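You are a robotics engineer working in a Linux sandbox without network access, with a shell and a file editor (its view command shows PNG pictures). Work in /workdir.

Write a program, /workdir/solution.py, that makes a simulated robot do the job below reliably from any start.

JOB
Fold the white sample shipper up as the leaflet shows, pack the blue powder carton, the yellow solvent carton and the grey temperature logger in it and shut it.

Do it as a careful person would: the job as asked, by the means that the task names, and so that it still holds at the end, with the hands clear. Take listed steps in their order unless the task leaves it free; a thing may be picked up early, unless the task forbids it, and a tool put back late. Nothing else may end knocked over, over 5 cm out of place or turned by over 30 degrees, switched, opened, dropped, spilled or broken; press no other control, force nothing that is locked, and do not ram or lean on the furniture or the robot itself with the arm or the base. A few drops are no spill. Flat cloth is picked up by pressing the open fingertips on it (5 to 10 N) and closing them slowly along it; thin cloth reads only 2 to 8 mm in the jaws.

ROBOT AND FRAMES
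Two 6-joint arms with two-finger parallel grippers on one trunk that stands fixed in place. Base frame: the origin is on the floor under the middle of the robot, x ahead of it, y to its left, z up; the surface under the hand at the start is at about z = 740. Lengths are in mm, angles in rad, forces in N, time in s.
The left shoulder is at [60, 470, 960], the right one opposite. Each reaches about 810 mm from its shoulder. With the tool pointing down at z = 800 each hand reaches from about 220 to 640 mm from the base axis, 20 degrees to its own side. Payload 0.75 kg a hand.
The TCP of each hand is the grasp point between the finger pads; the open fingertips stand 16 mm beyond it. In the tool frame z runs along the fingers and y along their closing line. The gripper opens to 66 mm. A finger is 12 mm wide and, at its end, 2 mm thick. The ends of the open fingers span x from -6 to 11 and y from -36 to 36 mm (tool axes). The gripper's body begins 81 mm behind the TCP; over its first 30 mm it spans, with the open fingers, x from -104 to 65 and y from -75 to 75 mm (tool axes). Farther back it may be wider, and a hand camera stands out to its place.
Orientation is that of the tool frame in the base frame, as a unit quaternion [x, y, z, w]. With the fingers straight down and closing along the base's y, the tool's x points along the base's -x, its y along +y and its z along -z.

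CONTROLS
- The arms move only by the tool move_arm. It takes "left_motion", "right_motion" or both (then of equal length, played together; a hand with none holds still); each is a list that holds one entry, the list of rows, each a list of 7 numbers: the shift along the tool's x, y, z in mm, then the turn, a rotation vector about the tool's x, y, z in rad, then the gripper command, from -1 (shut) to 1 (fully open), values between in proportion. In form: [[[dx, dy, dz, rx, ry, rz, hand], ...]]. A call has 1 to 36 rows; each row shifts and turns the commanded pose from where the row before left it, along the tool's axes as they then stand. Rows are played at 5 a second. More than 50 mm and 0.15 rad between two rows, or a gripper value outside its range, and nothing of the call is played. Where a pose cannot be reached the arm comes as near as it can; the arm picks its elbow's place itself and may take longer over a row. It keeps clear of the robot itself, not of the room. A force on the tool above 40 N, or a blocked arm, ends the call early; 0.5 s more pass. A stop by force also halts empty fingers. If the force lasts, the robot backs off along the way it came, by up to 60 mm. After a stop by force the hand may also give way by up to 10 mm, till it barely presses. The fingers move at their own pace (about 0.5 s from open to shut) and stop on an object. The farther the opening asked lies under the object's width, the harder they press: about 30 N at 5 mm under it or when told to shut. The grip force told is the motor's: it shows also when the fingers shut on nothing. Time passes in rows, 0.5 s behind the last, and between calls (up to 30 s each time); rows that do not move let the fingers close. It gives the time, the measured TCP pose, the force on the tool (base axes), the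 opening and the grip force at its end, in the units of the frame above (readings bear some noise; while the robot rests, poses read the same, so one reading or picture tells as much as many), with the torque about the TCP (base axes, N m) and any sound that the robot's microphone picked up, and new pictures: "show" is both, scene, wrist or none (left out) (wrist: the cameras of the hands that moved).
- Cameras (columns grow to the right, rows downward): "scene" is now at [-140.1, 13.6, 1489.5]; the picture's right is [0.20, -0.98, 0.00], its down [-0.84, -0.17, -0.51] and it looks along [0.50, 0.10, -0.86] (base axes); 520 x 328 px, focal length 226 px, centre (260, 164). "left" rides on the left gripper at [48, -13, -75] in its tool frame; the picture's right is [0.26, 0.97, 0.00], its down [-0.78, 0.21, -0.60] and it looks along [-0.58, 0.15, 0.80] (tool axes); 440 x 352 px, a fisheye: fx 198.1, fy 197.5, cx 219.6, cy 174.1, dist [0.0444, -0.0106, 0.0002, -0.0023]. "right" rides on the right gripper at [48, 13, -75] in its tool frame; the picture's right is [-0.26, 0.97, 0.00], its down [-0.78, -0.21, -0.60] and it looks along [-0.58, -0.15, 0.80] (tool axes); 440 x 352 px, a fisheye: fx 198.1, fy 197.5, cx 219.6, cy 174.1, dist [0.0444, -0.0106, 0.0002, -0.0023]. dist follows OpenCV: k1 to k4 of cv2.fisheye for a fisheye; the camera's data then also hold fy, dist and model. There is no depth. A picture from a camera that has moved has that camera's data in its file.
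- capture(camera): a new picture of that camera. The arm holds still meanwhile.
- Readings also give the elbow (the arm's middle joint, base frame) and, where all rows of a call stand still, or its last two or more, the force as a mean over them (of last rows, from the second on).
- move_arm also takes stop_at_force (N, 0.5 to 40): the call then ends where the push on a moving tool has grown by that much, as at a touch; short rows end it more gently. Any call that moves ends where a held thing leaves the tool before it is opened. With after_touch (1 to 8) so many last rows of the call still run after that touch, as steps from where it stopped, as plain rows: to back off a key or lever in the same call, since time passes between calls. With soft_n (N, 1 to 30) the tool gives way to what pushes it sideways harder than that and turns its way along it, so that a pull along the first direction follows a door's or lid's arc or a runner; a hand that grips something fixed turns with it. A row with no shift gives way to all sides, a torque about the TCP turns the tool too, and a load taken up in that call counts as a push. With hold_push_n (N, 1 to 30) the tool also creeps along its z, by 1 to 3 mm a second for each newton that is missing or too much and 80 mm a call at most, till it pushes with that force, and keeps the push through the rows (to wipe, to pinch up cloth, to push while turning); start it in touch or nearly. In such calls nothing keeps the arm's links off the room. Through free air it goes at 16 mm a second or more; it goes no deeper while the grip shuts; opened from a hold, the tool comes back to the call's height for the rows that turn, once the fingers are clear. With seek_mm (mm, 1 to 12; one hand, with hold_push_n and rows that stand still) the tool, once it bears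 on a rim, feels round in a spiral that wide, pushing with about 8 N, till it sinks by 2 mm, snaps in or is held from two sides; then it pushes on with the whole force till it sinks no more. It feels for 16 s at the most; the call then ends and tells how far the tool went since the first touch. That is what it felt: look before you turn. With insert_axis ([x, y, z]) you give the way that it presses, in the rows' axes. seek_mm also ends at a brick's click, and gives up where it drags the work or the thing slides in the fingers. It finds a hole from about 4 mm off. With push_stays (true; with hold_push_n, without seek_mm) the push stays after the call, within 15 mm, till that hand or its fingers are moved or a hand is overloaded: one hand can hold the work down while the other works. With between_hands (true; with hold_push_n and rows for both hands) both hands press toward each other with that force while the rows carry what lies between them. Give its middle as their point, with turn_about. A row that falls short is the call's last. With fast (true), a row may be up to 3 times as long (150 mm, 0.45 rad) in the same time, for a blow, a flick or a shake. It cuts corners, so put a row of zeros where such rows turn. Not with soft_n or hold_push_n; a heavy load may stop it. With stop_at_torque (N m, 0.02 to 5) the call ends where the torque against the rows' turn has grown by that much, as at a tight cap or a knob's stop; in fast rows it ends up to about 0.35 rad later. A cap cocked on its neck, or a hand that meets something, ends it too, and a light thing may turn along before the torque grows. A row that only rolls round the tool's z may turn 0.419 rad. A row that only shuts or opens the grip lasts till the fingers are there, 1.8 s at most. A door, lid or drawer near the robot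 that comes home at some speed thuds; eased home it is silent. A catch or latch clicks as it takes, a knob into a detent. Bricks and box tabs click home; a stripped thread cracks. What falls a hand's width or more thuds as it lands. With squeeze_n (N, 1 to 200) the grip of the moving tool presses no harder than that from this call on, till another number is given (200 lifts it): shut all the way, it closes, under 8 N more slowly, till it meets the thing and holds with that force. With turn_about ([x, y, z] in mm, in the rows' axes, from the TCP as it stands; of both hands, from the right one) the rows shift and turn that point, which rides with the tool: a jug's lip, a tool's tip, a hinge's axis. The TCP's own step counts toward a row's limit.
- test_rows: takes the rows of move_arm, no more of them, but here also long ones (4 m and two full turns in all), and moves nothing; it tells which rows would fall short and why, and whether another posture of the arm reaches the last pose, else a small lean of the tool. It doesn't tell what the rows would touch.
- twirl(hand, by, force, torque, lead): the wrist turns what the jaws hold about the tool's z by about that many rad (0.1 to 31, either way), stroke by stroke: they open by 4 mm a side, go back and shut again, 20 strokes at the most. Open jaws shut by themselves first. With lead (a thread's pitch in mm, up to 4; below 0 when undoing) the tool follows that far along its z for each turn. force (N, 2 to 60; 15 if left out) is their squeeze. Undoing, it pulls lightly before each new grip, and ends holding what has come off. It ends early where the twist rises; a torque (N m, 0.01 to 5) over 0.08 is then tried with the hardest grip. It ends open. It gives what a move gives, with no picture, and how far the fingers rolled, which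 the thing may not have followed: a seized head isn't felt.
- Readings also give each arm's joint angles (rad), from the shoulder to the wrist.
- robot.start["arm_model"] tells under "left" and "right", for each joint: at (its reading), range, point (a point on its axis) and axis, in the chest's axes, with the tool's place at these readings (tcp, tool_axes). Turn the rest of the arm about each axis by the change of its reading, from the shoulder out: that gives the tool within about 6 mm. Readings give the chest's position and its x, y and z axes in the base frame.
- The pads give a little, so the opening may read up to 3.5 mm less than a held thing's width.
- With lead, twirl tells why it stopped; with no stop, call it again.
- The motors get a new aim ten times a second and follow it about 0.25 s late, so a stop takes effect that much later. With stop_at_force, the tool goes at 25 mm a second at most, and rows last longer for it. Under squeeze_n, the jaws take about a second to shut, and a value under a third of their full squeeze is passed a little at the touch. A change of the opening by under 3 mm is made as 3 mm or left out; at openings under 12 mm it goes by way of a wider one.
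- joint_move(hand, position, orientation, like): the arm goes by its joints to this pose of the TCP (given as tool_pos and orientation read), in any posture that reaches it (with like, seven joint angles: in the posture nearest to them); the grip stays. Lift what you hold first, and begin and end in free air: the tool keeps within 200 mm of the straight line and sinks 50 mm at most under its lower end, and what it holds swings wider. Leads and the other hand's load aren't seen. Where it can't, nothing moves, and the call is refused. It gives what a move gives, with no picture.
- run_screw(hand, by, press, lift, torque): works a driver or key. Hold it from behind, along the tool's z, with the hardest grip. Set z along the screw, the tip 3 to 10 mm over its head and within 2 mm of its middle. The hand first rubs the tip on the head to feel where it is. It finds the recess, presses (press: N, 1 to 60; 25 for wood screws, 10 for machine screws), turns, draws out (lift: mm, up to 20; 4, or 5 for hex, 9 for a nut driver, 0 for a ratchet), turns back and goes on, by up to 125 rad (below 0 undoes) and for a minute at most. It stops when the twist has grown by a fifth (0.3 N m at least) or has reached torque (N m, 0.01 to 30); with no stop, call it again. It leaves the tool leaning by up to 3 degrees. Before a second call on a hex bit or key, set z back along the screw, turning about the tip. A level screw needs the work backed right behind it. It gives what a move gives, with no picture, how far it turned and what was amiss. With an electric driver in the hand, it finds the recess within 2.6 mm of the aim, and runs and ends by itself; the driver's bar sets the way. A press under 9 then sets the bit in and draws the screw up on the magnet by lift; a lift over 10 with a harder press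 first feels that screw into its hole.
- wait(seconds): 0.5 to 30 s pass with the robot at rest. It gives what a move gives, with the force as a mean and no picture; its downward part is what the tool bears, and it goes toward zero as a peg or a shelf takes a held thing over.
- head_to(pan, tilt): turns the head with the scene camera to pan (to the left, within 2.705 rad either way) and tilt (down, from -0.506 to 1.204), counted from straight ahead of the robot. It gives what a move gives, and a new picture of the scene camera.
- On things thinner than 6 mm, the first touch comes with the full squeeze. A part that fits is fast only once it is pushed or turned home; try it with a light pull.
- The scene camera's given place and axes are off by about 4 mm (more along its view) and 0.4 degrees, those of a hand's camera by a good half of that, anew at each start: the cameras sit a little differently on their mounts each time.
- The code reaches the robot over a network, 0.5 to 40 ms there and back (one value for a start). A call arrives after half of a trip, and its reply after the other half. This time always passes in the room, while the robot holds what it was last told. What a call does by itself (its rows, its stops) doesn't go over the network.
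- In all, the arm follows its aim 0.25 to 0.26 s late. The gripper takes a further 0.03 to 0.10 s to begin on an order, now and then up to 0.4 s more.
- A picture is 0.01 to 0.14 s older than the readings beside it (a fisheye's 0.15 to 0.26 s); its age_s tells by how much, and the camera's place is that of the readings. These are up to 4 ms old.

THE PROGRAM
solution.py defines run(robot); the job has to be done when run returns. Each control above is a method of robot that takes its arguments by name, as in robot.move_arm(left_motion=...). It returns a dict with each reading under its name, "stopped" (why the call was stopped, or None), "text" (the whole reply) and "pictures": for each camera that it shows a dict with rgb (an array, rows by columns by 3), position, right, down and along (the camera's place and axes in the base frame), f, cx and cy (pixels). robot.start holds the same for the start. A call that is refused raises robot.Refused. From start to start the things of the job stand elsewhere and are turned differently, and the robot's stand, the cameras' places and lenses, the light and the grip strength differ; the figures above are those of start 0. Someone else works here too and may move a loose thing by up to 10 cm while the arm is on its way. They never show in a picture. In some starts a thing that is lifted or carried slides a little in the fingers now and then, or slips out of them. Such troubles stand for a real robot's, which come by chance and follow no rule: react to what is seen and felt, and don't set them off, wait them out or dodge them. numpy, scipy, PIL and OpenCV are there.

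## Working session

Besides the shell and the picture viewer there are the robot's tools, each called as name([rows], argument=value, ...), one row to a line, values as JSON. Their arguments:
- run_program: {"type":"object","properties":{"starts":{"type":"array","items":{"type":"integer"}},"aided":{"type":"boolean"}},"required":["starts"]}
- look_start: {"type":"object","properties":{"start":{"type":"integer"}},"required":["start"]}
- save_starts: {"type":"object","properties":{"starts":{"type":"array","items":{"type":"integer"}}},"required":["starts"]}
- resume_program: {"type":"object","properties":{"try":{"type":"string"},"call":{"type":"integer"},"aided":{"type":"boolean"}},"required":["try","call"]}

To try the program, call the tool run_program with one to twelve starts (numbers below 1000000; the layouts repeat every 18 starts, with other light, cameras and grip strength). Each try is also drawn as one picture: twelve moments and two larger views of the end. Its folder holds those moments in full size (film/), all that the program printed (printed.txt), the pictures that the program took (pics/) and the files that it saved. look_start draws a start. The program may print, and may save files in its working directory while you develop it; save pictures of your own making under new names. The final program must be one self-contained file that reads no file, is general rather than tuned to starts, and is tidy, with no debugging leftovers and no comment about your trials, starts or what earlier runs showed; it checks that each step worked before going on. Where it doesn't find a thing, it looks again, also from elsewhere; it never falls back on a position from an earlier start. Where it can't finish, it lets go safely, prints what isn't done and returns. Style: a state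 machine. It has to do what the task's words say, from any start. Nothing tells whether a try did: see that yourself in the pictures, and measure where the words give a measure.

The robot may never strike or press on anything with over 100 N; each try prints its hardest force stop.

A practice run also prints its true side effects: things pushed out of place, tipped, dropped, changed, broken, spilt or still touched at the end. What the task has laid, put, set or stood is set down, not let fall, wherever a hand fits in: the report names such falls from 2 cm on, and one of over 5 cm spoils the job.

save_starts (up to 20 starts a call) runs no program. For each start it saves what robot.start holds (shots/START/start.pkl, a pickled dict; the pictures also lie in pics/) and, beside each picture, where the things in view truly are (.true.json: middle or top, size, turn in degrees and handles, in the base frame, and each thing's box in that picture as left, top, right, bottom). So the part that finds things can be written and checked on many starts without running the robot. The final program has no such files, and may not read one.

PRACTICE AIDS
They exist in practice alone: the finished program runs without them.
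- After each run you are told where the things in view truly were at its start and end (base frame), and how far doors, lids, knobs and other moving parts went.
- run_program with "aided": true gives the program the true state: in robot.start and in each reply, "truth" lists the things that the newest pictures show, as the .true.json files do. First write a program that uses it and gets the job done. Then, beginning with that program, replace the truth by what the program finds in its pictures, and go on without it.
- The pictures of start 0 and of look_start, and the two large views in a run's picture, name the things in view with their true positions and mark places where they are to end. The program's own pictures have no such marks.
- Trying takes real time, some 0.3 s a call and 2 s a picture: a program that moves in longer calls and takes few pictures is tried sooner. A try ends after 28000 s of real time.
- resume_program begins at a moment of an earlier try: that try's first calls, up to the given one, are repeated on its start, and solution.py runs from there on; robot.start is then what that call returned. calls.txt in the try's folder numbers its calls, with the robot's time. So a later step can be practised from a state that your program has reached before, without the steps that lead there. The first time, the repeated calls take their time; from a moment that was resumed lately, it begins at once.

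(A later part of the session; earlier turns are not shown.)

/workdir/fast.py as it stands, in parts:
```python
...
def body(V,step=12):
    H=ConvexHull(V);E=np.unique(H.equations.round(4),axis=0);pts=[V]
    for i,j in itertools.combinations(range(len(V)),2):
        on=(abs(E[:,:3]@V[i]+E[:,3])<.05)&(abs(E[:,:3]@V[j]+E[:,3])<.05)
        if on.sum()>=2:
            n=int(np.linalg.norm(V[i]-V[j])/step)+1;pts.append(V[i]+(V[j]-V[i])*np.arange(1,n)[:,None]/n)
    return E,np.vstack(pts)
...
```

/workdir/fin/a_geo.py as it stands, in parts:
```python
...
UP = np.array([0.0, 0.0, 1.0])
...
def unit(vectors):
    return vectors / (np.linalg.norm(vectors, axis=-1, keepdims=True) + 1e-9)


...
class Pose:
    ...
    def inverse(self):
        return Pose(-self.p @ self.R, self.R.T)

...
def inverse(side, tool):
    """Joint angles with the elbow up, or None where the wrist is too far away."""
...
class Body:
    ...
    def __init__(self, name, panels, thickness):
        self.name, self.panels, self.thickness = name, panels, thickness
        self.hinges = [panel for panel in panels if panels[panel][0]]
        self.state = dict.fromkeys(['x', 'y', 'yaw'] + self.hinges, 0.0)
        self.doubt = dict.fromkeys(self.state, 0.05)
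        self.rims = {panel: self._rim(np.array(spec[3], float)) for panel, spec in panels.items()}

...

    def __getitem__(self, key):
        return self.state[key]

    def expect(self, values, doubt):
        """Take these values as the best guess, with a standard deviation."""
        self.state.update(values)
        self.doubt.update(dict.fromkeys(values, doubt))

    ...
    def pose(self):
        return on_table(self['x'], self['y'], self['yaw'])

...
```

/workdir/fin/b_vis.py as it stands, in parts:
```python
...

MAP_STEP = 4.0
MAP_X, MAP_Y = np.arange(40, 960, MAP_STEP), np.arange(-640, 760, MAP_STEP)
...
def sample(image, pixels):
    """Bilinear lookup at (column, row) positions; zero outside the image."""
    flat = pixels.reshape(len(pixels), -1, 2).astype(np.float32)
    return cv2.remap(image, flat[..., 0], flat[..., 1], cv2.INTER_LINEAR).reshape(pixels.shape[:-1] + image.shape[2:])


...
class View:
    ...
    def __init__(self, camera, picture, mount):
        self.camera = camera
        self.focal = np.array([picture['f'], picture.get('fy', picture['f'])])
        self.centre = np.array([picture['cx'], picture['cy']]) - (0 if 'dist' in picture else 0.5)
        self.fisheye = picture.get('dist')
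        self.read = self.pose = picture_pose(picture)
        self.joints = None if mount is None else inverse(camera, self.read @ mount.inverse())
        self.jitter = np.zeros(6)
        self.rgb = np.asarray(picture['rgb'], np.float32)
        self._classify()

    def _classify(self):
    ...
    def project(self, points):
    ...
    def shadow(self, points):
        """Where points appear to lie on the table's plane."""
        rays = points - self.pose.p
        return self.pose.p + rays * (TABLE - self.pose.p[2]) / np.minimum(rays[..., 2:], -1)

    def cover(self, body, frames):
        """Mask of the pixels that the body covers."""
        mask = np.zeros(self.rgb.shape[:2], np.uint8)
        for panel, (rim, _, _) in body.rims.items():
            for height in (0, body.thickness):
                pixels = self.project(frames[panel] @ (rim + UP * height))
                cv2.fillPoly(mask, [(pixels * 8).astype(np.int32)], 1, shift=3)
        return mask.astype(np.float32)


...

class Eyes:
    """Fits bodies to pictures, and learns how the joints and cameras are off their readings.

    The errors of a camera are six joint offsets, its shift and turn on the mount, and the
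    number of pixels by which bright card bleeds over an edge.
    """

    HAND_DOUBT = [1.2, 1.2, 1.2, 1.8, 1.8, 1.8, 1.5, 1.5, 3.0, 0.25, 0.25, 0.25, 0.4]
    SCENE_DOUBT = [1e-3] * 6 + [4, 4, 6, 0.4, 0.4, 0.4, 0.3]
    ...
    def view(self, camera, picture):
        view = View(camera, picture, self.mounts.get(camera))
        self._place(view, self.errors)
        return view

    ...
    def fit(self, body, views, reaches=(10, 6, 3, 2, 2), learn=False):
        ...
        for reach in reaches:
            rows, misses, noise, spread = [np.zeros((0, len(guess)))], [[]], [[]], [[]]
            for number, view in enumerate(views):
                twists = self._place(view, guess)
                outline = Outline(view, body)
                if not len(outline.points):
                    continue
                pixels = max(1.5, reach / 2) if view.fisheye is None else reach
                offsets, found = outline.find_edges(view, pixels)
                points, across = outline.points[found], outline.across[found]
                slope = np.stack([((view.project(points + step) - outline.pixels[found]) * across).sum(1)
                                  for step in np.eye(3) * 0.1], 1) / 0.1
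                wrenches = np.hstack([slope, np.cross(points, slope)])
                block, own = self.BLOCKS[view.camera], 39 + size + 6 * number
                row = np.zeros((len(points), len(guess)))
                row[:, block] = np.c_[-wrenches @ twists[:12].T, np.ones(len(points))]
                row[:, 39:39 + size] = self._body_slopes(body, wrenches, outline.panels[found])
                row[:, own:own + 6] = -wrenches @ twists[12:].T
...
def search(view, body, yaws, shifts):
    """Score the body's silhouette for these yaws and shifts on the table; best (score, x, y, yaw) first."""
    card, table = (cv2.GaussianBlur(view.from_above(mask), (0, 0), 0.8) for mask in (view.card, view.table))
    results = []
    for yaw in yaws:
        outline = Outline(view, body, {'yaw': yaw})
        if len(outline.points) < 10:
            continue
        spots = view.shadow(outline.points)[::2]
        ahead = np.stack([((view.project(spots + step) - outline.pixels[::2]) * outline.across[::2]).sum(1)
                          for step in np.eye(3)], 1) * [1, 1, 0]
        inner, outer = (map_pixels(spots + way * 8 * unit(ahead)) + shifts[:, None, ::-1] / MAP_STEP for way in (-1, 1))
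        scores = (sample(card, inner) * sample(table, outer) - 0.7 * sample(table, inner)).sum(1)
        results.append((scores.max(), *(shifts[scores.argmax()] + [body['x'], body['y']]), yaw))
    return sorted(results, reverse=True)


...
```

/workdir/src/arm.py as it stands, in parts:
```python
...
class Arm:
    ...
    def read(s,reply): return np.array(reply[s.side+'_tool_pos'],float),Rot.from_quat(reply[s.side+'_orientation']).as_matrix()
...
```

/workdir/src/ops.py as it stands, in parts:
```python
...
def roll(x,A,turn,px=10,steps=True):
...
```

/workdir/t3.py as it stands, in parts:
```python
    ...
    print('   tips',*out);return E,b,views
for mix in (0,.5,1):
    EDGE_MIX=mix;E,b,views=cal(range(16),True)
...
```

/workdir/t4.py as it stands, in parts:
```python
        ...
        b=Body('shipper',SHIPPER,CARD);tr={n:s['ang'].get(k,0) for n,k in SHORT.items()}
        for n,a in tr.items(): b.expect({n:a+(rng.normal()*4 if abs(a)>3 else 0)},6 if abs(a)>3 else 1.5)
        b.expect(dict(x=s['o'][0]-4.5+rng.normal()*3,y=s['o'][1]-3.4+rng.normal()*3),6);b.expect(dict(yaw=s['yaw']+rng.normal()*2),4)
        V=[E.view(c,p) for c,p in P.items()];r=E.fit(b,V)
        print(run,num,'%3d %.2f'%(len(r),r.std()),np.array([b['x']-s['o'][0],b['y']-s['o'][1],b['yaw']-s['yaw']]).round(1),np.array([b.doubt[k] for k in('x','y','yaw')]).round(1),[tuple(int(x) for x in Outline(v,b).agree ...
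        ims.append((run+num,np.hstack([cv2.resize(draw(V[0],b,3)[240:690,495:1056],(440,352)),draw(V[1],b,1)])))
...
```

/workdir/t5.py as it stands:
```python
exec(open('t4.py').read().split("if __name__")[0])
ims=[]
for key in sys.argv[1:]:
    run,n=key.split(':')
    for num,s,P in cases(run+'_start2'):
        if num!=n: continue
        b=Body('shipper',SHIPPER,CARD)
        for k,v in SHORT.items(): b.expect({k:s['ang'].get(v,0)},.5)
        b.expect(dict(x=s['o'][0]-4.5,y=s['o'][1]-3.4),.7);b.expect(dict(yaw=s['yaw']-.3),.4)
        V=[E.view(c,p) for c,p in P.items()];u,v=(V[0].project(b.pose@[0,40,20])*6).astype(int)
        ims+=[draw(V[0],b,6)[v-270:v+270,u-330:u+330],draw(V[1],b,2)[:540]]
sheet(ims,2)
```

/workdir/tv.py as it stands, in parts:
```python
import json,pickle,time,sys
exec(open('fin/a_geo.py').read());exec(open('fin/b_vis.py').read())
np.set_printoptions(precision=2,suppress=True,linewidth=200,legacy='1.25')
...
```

View /workdir/tmp/a.png

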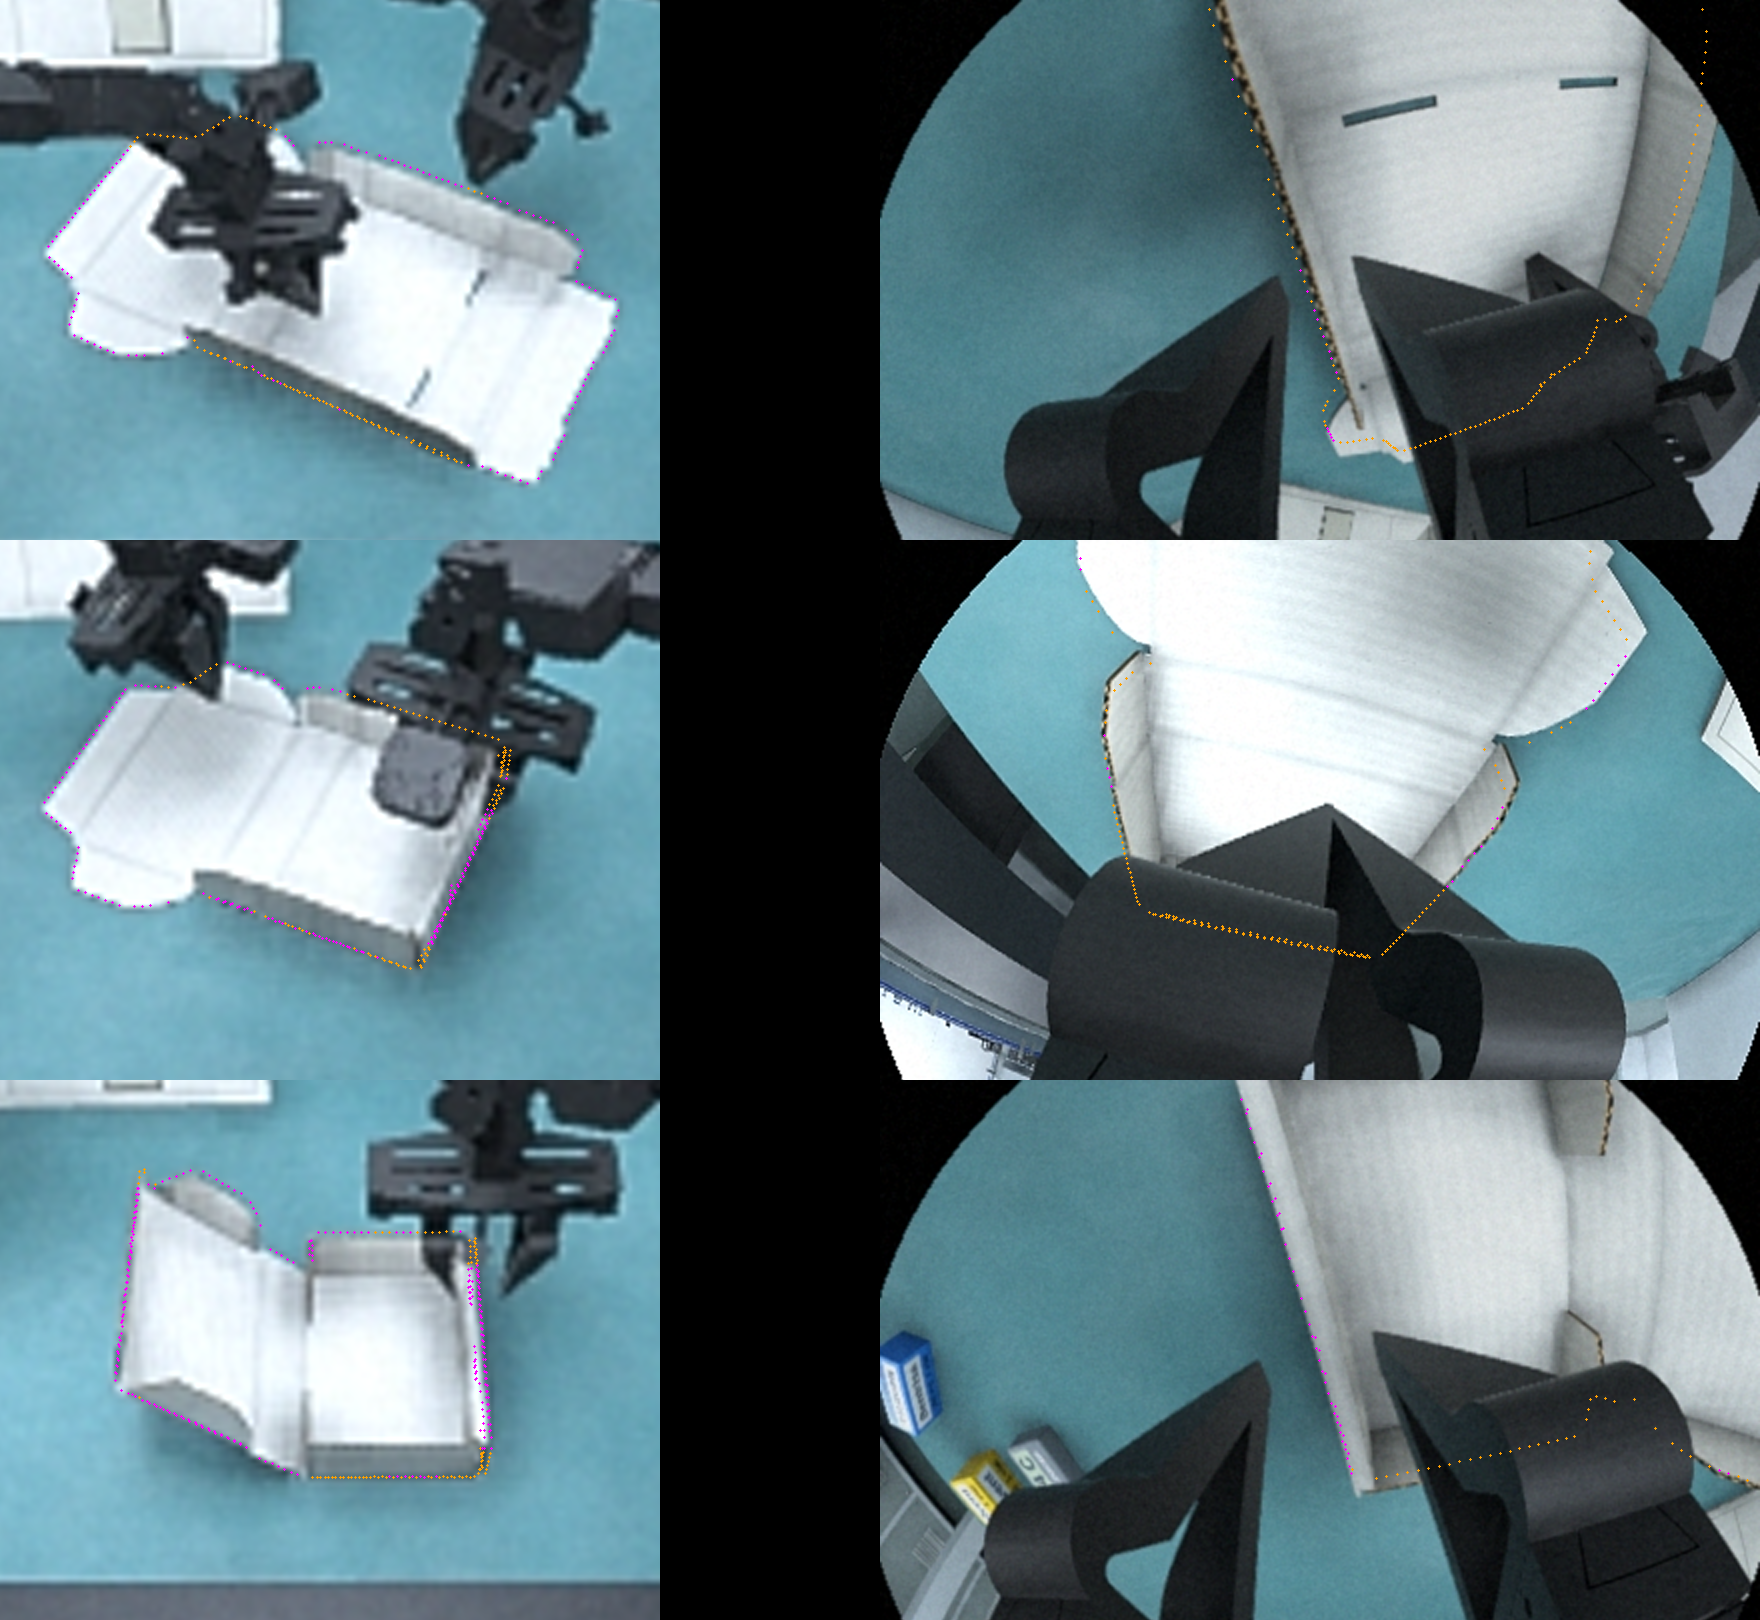

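```bash
cd /workdir && python3 - <<'E'
s=open('fin/a_geo.py').read()
a=s.index("        self.rims = {panel");b=s.index("    def __getitem__")
s=s[:a]+'''        self.rims = {panel: self._rim(panel) for panel in panels}
        self.stencils = {panel: self._stencil(panel) for panel in panels}

    def _rim(self, panel, spacing=5):
        """Points along a panel's outline, its direction there, and whether it is a cut edge."""
        outline = np.array([(x, y, 0) for x, y in self.panels[panel][3]], float)
        points, ways = [], []
        for start, end in zip(outline, np.roll(outline, -1, 0)):
            count = int(np.linalg.norm(end - start) / spacing)
            points += [start + (end - start) * (k + 0.5) / count for k in range(count)]
            ways += [unit(end - start)] * count
        points, cut = np.array(points), np.ones(len(points), bool)
        for hinge in self.hinges:
            parent, point, way, _ = self.panels[hinge]
            if panel in (hinge, parent):
                cut &= abs((points[:, :2] - point) @ way) > 1.5
        return points, np.array(ways), cut

    def _stencil(self, panel):
        """The panel as a mask with one pixel to the mm, and the place of its first pixel."""
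        outline = np.array(self.panels[panel][3], float)
        corner = outline.min(0) - 2
        mask = np.zeros((np.ptp(outline, axis=0)[::-1] + 5).astype(int), np.uint8)
        cv2.fillPoly(mask, [((outline - corner) * 8).astype(np.int32)], 1, shift=3)
        return mask.astype(np.float32), corner

'''+s[b:]
open('fin/a_geo.py','w').write(s)
s=open('fin/b_vis.py').read()
a=s.index("    def cover(self");b=s.index("class Eyes")
s=s[:a].rstrip()+'''


def face_light(frame, eye):
    """How bright the face of a panel that the eye sees should be, and whether that is its inner face."""
    inner = (eye - frame.p) @ frame.R[:, 2] > 0
    rising = frame.R[2, 2] if inner else -frame.R[2, 2]
    return (BRIGHT if rising > 0.5 else DIM if inner and rising > -0.35 else DARK), inner


def first_hit(body, frames, eye, points):
    """Along the rays through the points: how far the first panel lies (1 at the point), and its light."""
    depth, light = np.full(len(points), np.inf), np.full(len(points), DARK)
    for panel, (mask, corner) in body.stencils.items():
        shade, inner = face_light(frames[panel], eye)
        origin, rays = frames[panel].inverse() @ eye, (points - eye) @ frames[panel].R
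        reach = (body.thickness * inner - origin[2]) / np.where(abs(rays[:, 2]) < 1e-6, 1e-6, rays[:, 2])
        spots = np.clip(origin[:2] + rays[:, :2] * reach[:, None] - corner, -9, 999)
        hit = (sample(mask, spots) > 0.3) & (reach > 0) & (reach < depth)
        depth[hit], light[hit] = reach[hit], shade
    return depth, light


class Outline:
    """Points on a body's visible edges in a view, each with the way from bright to dark in the picture."""

    def __init__(self, view, body, changes=None):
        frames, eye = body.frames(changes), view.pose.p
        parts = []
        for index, (panel, (rim, ways, cut)) in enumerate(body.rims.items()):
            frame = frames[panel]
            shade, inner = face_light(frame, eye)
            near, far = (frame @ (rim + UP * body.thickness * top) for top in (inner, not inner))
            parts.append((near, far, ways @ frame.R.T, np.cross(ways, UP) @ frame.R.T, cut,
                          np.full(len(rim), shade), np.full(len(rim), index)))
        near, far, ways, outs, cut, shade, panels = (np.concatenate(column) for column in zip(*parts))
        sideways = unit(np.cross(near - eye, ways))
        sideways *= np.sign((sideways * outs).sum(1))[:, None]
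        pixel = np.linalg.norm(near - eye, axis=1) / view.focal[0]
        rim_width = np.maximum(((far - near) * sideways).sum(1), 0) / pixel
        step = sideways * pixel[:, None]
        seen = first_hit(body, frames, eye, near - outs)[0] > 0.99
        depth, inside = first_hit(body, frames, eye, near - 2 * step)
        seen &= np.isfinite(depth) & (depth > 0.95) & (inside >= shade) & (pixel > 0.2)
        depth, outside = first_hit(body, frames, eye, near + (rim_width[:, None] + 2) * step)
        seen &= depth > 0.97
        free = np.isinf(depth)
        falling = (shade > DARK) & ((outside == DARK) | (cut & (rim_width > 2)))
        rising = (shade == DARK) & (outside == BRIGHT) & cut
        points = near + step * (rim_width * rising)[:, None]
        pixels = view.project(points)
        along = unit(view.project(points + ways) - pixels)
        across = np.stack([along[:, 1], -along[:, 0]], 1)
        across *= (np.sign(((view.project(points + step) - pixels) * across).sum(1)) * (1 - 2 * rising))[:, None]
        keep = seen & (falling | rising) & ((pixels > 3) & (pixels < np.array(view.rgb.shape[1::-1]) - 4)).all(1)
        self.points, self.pixels, self.across, self.panels = points[keep], pixels[keep], across[keep], panels[keep]
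        self.free, self.rim_width = free[keep], rim_width[keep]

    def find_edges(self, view, reach):
        """How far from each point the bright card ends, and where such an edge shows at all."""
        steps = np.arange(-reach - 3, reach + 3.1, 0.5)
        line = self.pixels[:, None] + steps[:, None] * self.across[:, None]
        along = self.across[:, None, ::-1] * [1, -1]
        before, light, after = (sample(view.light, line + shift * along) for shift in (-1, 0, 1))
        light = (before + 2 * light + after) / 4
        drop, sideways = light[:, 4:-8] - light[:, 8:-4], abs(before - after)[:, 6:-6]
        beyond = sample(view.table, line[:, 6:-6] + (self.rim_width[:, None, None] + 2.5) * self.across[:, None])
        valid = np.where(self.free[:, None], beyond > 0.5, reach <= 3) & (sample(view.card, line[:, 3:-9]) > 0.5)
        merit = drop * valid * (drop > 2 * sideways) * (1 - 0.5 * (steps[6:-6] / (reach + 1)) ** 2)
        best = np.clip(merit.argmax(1), 1, merit.shape[1] - 2)
        rows = np.arange(len(best))
        before, peak, after = (drop[rows, best + k] for k in (-1, 0, 1))
        found = (merit[rows, best] > 15) & (peak >= 0.9 * np.maximum(before, after))
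        fine = np.clip(0.5 * (before - after) / np.minimum(before - 2 * peak + after, -1e-3), -1, 1)
        return steps[6:-6][best] + 0.5 * fine, found

    def agreement(self, view):
        """Counts of free edge points with card inside and table outside, and with table on both sides."""
        if not self.free.any():
            return 0.0, 0.0
        gap = 1.5 if view.fisheye is None else 4
        inner = (self.pixels - gap * self.across)[self.free]
        outside = sample(view.table, (self.pixels + (gap + self.rim_width[:, None]) * self.across)[self.free])
        return sample(view.card, inner) @ outside, sample(view.table, inner) @ outside


'''+s[b:]
s=s.replace("MAP_STEP = 4.0","BRIGHT, DIM, DARK = 2, 1, 0\nMAP_STEP = 4.0")
s=s.replace("        self._classify()\n","        self.light = self.rgb @ np.float32([0.6, 0.2, 0.2])\n        self._classify()\n")
s=s.replace('''        if len(outline.points) < 10:
            continue
        spots = view.shadow(outline.points)[::2]
        ahead = np.stack([((view.project(spots + step) - outline.pixels[::2]) * outline.across[::2]).sum(1)
''','''        chosen = np.flatnonzero(outline.free)[::2]
        if len(chosen) < 5:
            continue
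        spots = view.shadow(outline.points[chosen])
        ahead = np.stack([((view.project(spots + step) - outline.pixels[chosen]) * outline.across[chosen]).sum(1)
''')
s=s.replace('''                offsets, found = outline.find_edges(view, pixels)
''','''                offsets, found = outline.find_edges(view, pixels)
''')
open('fin/b_vis.py','w').write(s)
s=open('t3.py').read()
s=s.replace("for mix in (0,.5,1):","for mix in (.5,):")
open('t3.py','w').write(s)
E
python3 t3.py; python3 t5.py 025:048 034:105 036:170
```

```text
4666 rms 0.229 box [426.54 121.83 -23.28] 1.3s
[[-0.16  0.08 -0.13  1.3   1.24  1.68 -0.14 -1.03  3.54 -0.05  0.02 -0.02 -0.05]
 [-0.19 -0.1  -0.11 -0.13  2.48  1.15 -1.19  1.29 -5.03 -0.04  0.1   0.14 -0.06]
 [ 0.    0.    0.    0.    0.    0.   -3.37  4.1  -3.2  -0.19  0.12  0.36 -0.13]]
[[0.09 0.14 0.17 0.07 0.1  0.27 0.34 0.36 0.58 0.06 0.16 0.2  0.07]
 [0.07 0.21 0.27 0.1  0.12 0.28 0.39 0.51 0.89 0.08 0.16 0.2  0.05]
 [0.   0.   0.   0.   0.   0.   2.64 2.99 4.11 0.21 0.2  0.17 0.13]]
jitter [0.24 0.22 0.2  0.07 0.05 0.04]
   tips [ -0.59 -77.01  19.94] [  43.58 -176.31   21.58]
1343 rms 0.203 box [427.03 122.08 -23.27] 0.3s
   tips [ -1.29 -77.52  19.03] [  43.33 -177.65   24.42]
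1282 rms 0.228 box [425.49 124.03 -22.96] 0.3s
   tips [  0.15 -76.78  19.7 ] [  43.99 -178.58   23.15]
1398 rms 0.216 box [427.01 119.67 -23.22] 0.3s
   tips [ -2.14 -76.97  20.29] [  42.92 -177.16   23.57]
1264 rms 0.236 box [425.91 123.41 -23.15] 0.3s
   tips [ -0.38 -77.39  18.96] [  43.15 -177.75   22.36]
```

View /workdir/tmp/a.png

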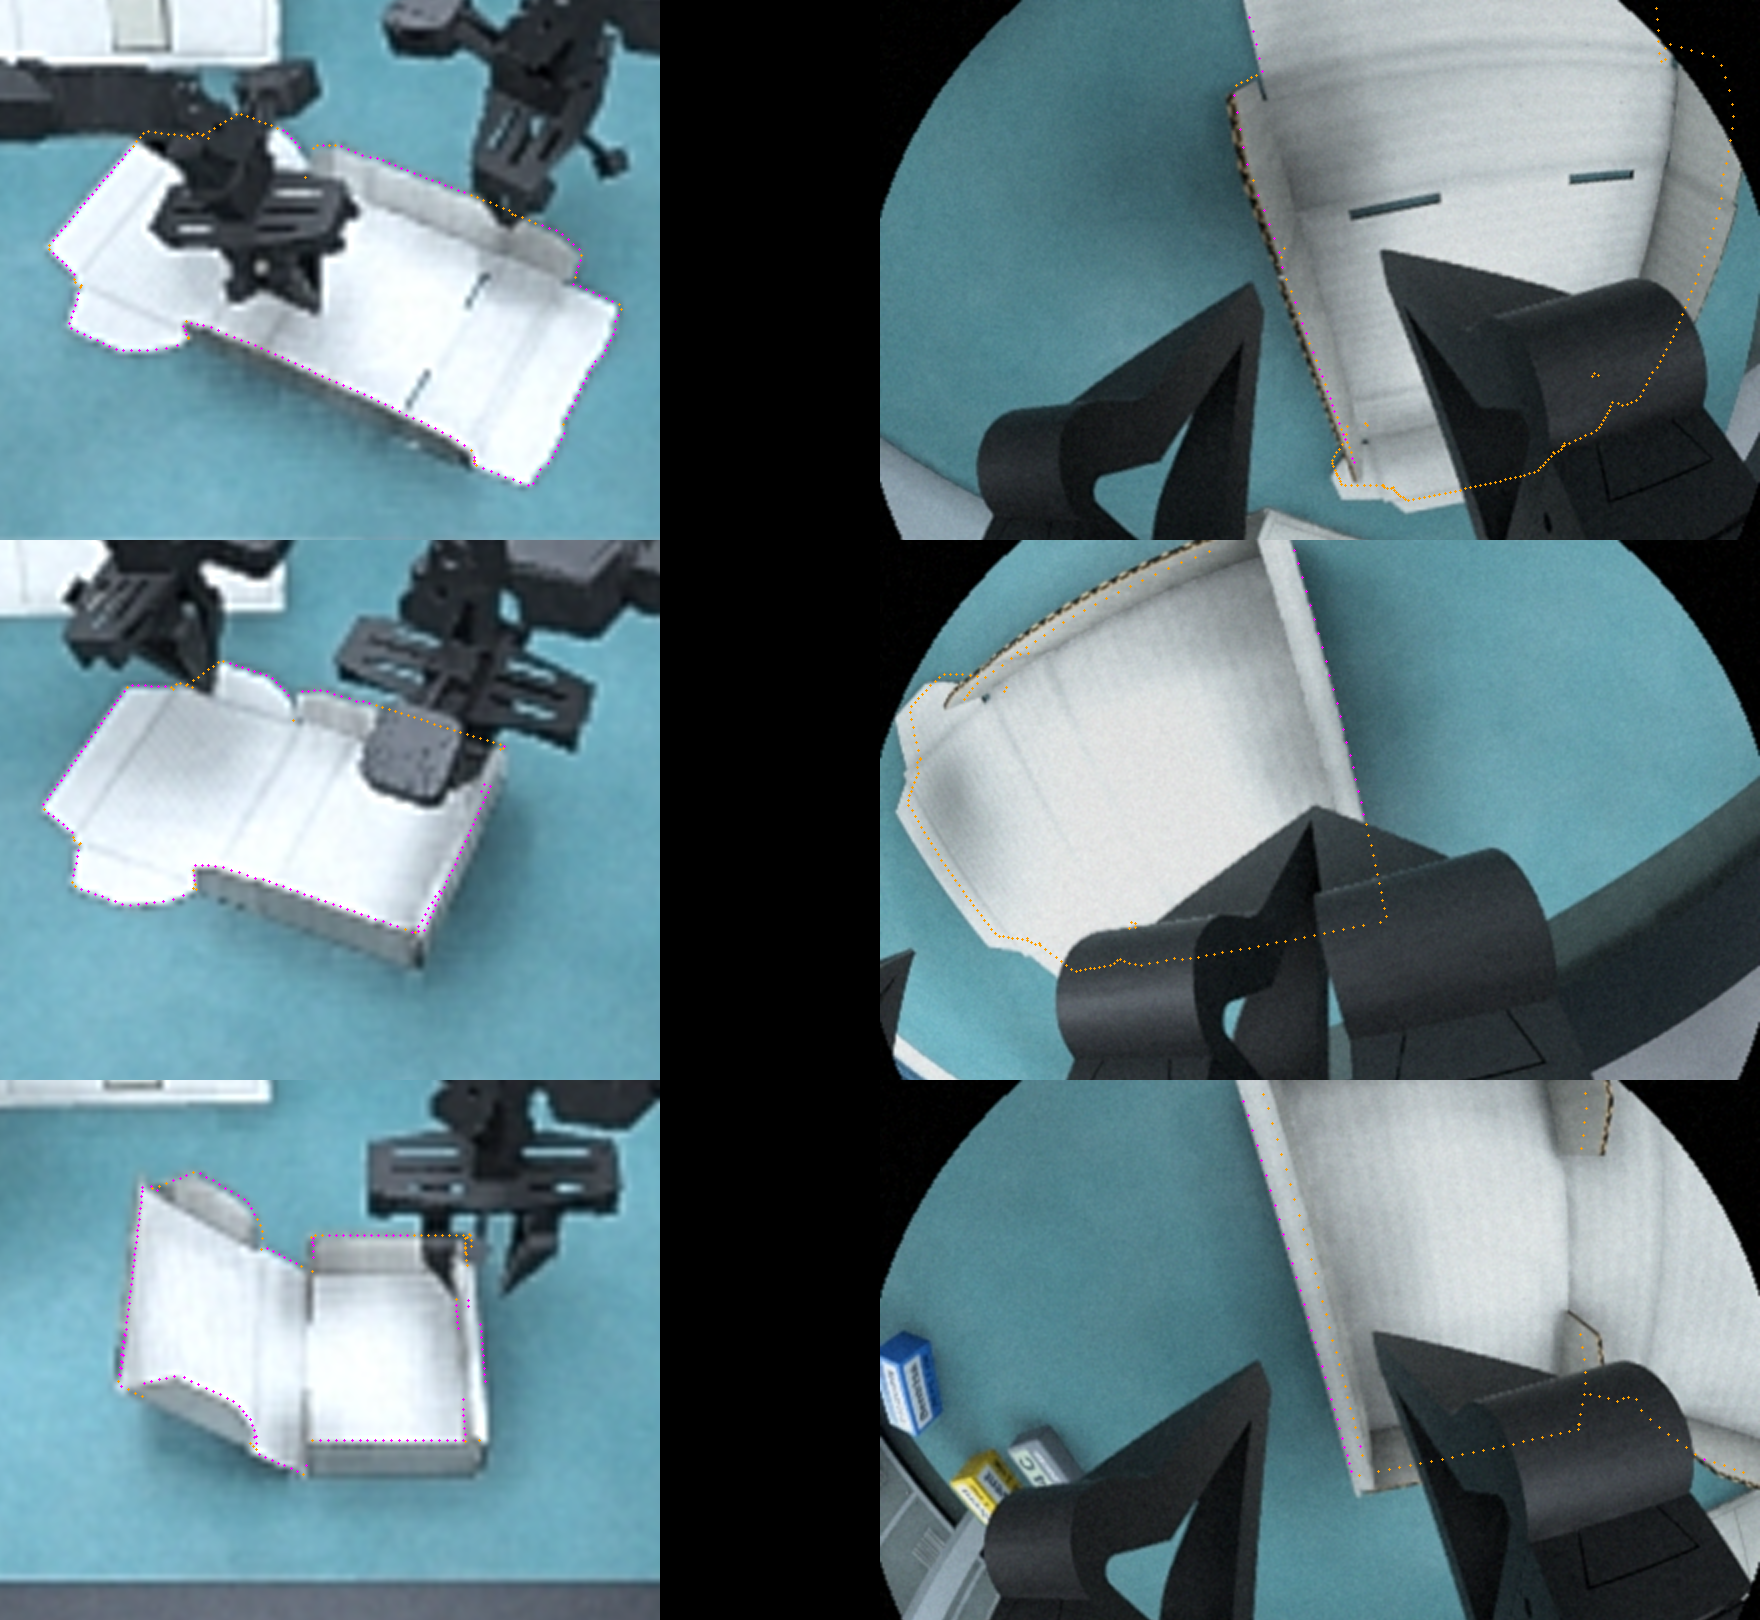

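```bash
cd /workdir && python3 - <<'E'
s=open('t4.py').read()
s=s.replace("for n,a in tr.items(): b.expect({n:a+(rng.normal()*4 if abs(a)>3 else 0)},6 if abs(a)>3 else 1.5)","""lock=tr['inner wall']>80
        for n,a in tr.items():
            sg=1 if abs(a)<=3 or lock and ('side' in n or 'front' in n or n in('wall top','inner wall')) else 5
            b.expect({n:a+rng.normal()*sg*.6},sg)
        tag=[l for l in open(f'runs/{run}_start2/printed.txt') if l.startswith(str(s['calls'])+' ')][0].split('err')[0][:-3]""")
s=s.replace("print(run,num,","print(run,num,tag.ljust(14),").replace("b['x']-s['o'][0],b['y']-s['o'][1]","b['x']-s['o'][0]+4.5,b['y']-s['o'][1]+3.2").replace("[tuple(int(x) for x in Outline(v,b).agreement(v)) for v in V],","").replace("abs(a)>3 and b.doubt[n]<4.5","abs(a)>3 and 1<b.doubt[n]<3.5")
open('t4.py','w').write(s)
E
python3 t4.py 025 027 033 034 035 036 037
```

```text
025 018 13 LS bite     219 0.19 [-0.9 -1.3 -0.4] [1.  1.3 0.2] 
025 019 14 lift        193 0.13 [-0.4 -0.2 -0.4] [1.1 1.3 0.2] LS33-1(1)
025 020 15             212 0.20 [-4.6 -1.1 -0.6] [1.  1.2 0.2] LS11+1(1)
025 022 17 LS bite     197 0.16 [-0.5 -0.7 -0.4] [1.  1.3 0.2] LS11-1(1)
025 023 18 stand       190 0.17 [-1.2 -0.8 -0.5] [1.1 1.3 0.2] LS49-1(1)
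025 024 19 over        224 0.27 [-1.4  0.3 -0.8] [1.  1.3 0.2] 
025 028 22             195 0.28 [ 0.9  0.1 -0.2] [1.1 1.2 0.2] 
025 032 26 RS bite     251 0.13 [0.1 2.  0.2] [1.  1.4 0.2] 
025 033 27 lift        252 0.12 [-0.3  0.8 -0.6] [1.  1.2 0.2] RS26+1(2)
025 034 28             256 0.14 [-0.9 -1.8 -0.9] [1.1 1.6 0.2] RS8-2(2)
025 036 29             245 0.13 [-0.2  1.5 -0.7] [1.1 1.4 0.2] RS8+1(2)
025 037 31 stand       252 0.13 [ 0.5  1.8 -0.1] [1.  1.2 0.2] RS35+1(1)
025 038 32 over        244 0.26 [-0.1  1.4 -0.2] [1.  1.2 0.2] 
025 042 35             254 0.32 [ 4.   8.9 -0.2] [1.3 1.5 0.2] 
025 043 36 RFE         251 0.29 [ 0.4  1.1 -0.5] [1.1 1.5 0.2] RS134-8(1)
025 044 37             191 0.17 [-0.5  1.1 -0.5] [1.2 1.5 0.2] 
025 048 40             207 0.29 [ 5.3  6.5 -0.3] [1.3 1.6 0.2] 
027 054 38 RFE         246 0.17 [-0.4  1.  -0.5] [0.9 0.9 0.2] RS85-1(1)
027 055 39             193 0.82 [ 0.5  5.9 -0.2] [1.5 1.3 0.3] RS86-3(2) RFE146-0(2)
027 059 42             211 0.45 [ 1.6 -5.4 -1.1] [1.  1.2 0.2] RS80+1(2)
027 060 43 LFE         227 0.25 [ 0.2  0.1 -0.8] [0.9 1.1 0.2] RS80+0(2)
027 061 44             159 0.28 [-0.1  0.7 -0.1] [1.1 1.6 0.3] LS85-3(1) RS80+1(3) LFE145+0(2) RFE83-1(2)
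027 065 47             181 0.38 [-5.6 -0.5 -1. ] [1.  1.3 0.2] RS80-0(3) LFE86+1(2) RFE83+3(1)
033 090 62 down        125 0.32 [ 0.5  2.4 -0.1] [1.9 1.5 0.4] LS89-1(2) RS89+1(3) FW87-2(2)
033 092 63 click       115 0.24 [-0.8 -0.2 -0.8] [1.7 1.3 0.3] 
033 093 64 light       115 0.26 [-0.6  0.9 -0.8] [1.7 1.3 0.3] 
033 094 66 16          113 0.34 [-0.6  2.7 -0.8] [1.8 2.5 0.4] 
033 095 67 24          113 0.30 [ 0.7  1.8 -0.7] [1.9 2.6 0.4] 
034 098 68             101 0.24 [ 0.   1.  -0.6] [2.  2.6 0.4] 
034 099 69             178 0.60 [ 1.3 -1.8  0. ] [1.1 1.2 0.2] 
034 100 70             218 0.34 [4.6 7.6 0.4] [1.1 1.1 0.2] 
034 101 71             180 0.31 [-1.5 -1.2 -0.6] [1.1 1.2 0.2] 
034 103 72 6           169 0.31 [-1.2 -0.1 -0.6] [1.1 1.3 0.2] 
034 104 73 12          167 0.33 [ 0.3  1.5 -0.4] [1.3 1.9 0.3] 
034 105 75             249 0.52 [ 1.8 -1.6  0.3] [1.1 1.2 0.2] 
035 113 79 grab        141 0.32 [-0.3 -1.9 -0. ] [1.6 2.5 0.4] 
035 114 80 shift       132 0.28 [ 1.1  0.3 -0.7] [1.4 1.2 0.4] 
035 115 81 LBE         102 0.30 [-2.4  0.4 -0.7] [1.3 1.  0.3] 
035 117 83              88 0.27 [-1.7 -1.7 -0.7] [1.2 1.3 0.3] 
035 120 86             146 0.65 [-0.6 -4.6 -0.2] [1.2 1.3 0.4] LBE89-4(1)
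035 122 88 grab        191 0.45 [ 1.2 -1.6 -0.4] [1.1 1.2 0.3] LBE89-1(1)
035 123 89 RBE         162 0.30 [-1.8 -0.1 -0.4] [1.  1.  0.2] 
035 125 91             152 0.24 [-0.4 -0.4  0.1] [1.1 1.1 0.2] 
035 128 94             212 0.50 [ 3.  -2.   0.4] [1.1 1.1 0.2] LBE89-2(1) RBE90+1(2)
035 130 96 grab        189 0.37 [-0.5 -0.3 -0.2] [1.1 1.2 0.3] LBE89-0(1)
035 131 97 shift       195 0.25 [-0.5 -0.2 -0.3] [1.1 1.1 0.3] LBE89-0(1)
035 137 103            206 0.36 [-0.2 -1.8 -0.6] [1.2 1.3 0.3] LBE89-1(1) RBE90-1(1)
035 142 108            281 0.50 [-1.7 -0.5 -0.5] [1.1 1.1 0.2] 
035 144 110 shift      105 0.42 [-2.5  1.  -0.2] [1.5 1.4 0.5] RBE90-8(2) BW41-0(2) RW88-1(3)
035 145 111 LW         132 0.46 [-1.4 -0.8 -0.1] [1.4 1.6 0.4] LBE89-1(1) RBE90-1(2) RW88+3(2)
036 170 124            212 0.34 [ 1.7 -0.6 -0.4] [1.7 1.2 0.2] FL59-2(1) LW85-4(2) RW88+1(2)
036 172 126 put        152 0.29 [ 6.3  0.4 -0.3] [1.1 1.2 0.2] BW42+1(1) LW85-4(2)
036 174 128 put        204 0.41 [-6.6  0.7 -0.4] [1.2 1.1 0.2] LBE89-1(2) BW42+2(1) FL59-2(2) LW85-3(2) RW88-12(2)
036 176 130 put        180 0.44 [ 6.1 -0.3 -0.1] [1.3 1.2 0.2] LBE89-6(2) BW42+0(1) FL59-1(2) LW85-3(2) RW88+6(2)
036 178 132 behind     138 0.44 [-0.3  1.1 -0.2] [2.8 2.7 0.4] LBE89-5(1) BW41-0(1) FL59+1(2) LW85-2(2) RW88-0(3)
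037 180 131 rim        155 0.49 [0.  0.4 0. ] [1.7 1.3 0.4] BW42-0(1) FL59-1(2) LW85-1(2) RW88-3(2)
037 181 132 behind     141 0.42 [-0.6  0.3 -0.4] [2.8 2.7 0.4] LBE89-5(1) FL59-1(2) LW85-2(2) RW88+0(3)
037 182 133 upright     87 0.38 [-1.1 -2.8 -1. ] [3.1 2.6 0.5] BW91-2(3) LID5+2(3) FL59+5(3)
037 183 134 34         184 0.36 [-0.9 -1.7 -0.8] [1.4 1.5 0.2] BW91-1(2) LID32+1(2)
037 184 135 45         156 0.36 [-1.7  2.8 -0.5] [1.4 1.3 0.2] LBE90-2(2) RBE90-2(2) BW91+4(1) LID42-5(1)
037 185 136 wings in   149 0.27 [-2.7 -2.3 -0.5] [1.5 2.6 0.2] BW91-3(3) LID55+3(3) FL59-3(3)
037 186 137 off rim    108 0.25 [ 1.  3. -0.] [2.9 3.1 0.6] BW91+4(2) LID56-3(2) FL59+1(2)
037 187 138 relax      148 0.26 [-2.7 -3.  -0.4] [1.5 2.6 0.3] BW91-5(3) LID64+5(3) FL59-4(2)
037 188 139 at flap     99 0.27 [-1.2  4.7 -0.2] [2.8 3.1 0.6] LBE90-1(3) BW91+5(2) LID64-4(2) FL65-2(2)
037 189 140 flap in    125 0.35 [-1.6 -0.3 -0.4] [2.8 1.2 0.4] BW90-2(2) LID66+4(2)
037 190 141 down       167 0.36 [-3.3 -1.1 -0.7] [1.4 1.2 0.3] BW87+0(1) LID78+0(1)
037 191 142 let flap go  173 0.33 [-2.9  0.4 -0.4] [2.7 1.2 0.4] BW86-3(1) LID81+2(2) FL92-5(2)
037 192 143 home       136 0.29 [-2.4 -0.9 -0.3] [1.7 1.2 0.4] BW89-2(1) LID94+1(2)
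037 195 146            337 0.55 [-1.3 -5.5 -0.2] [1.5 1.2 0.2] BW87-7(1) LID95+7(1)
```

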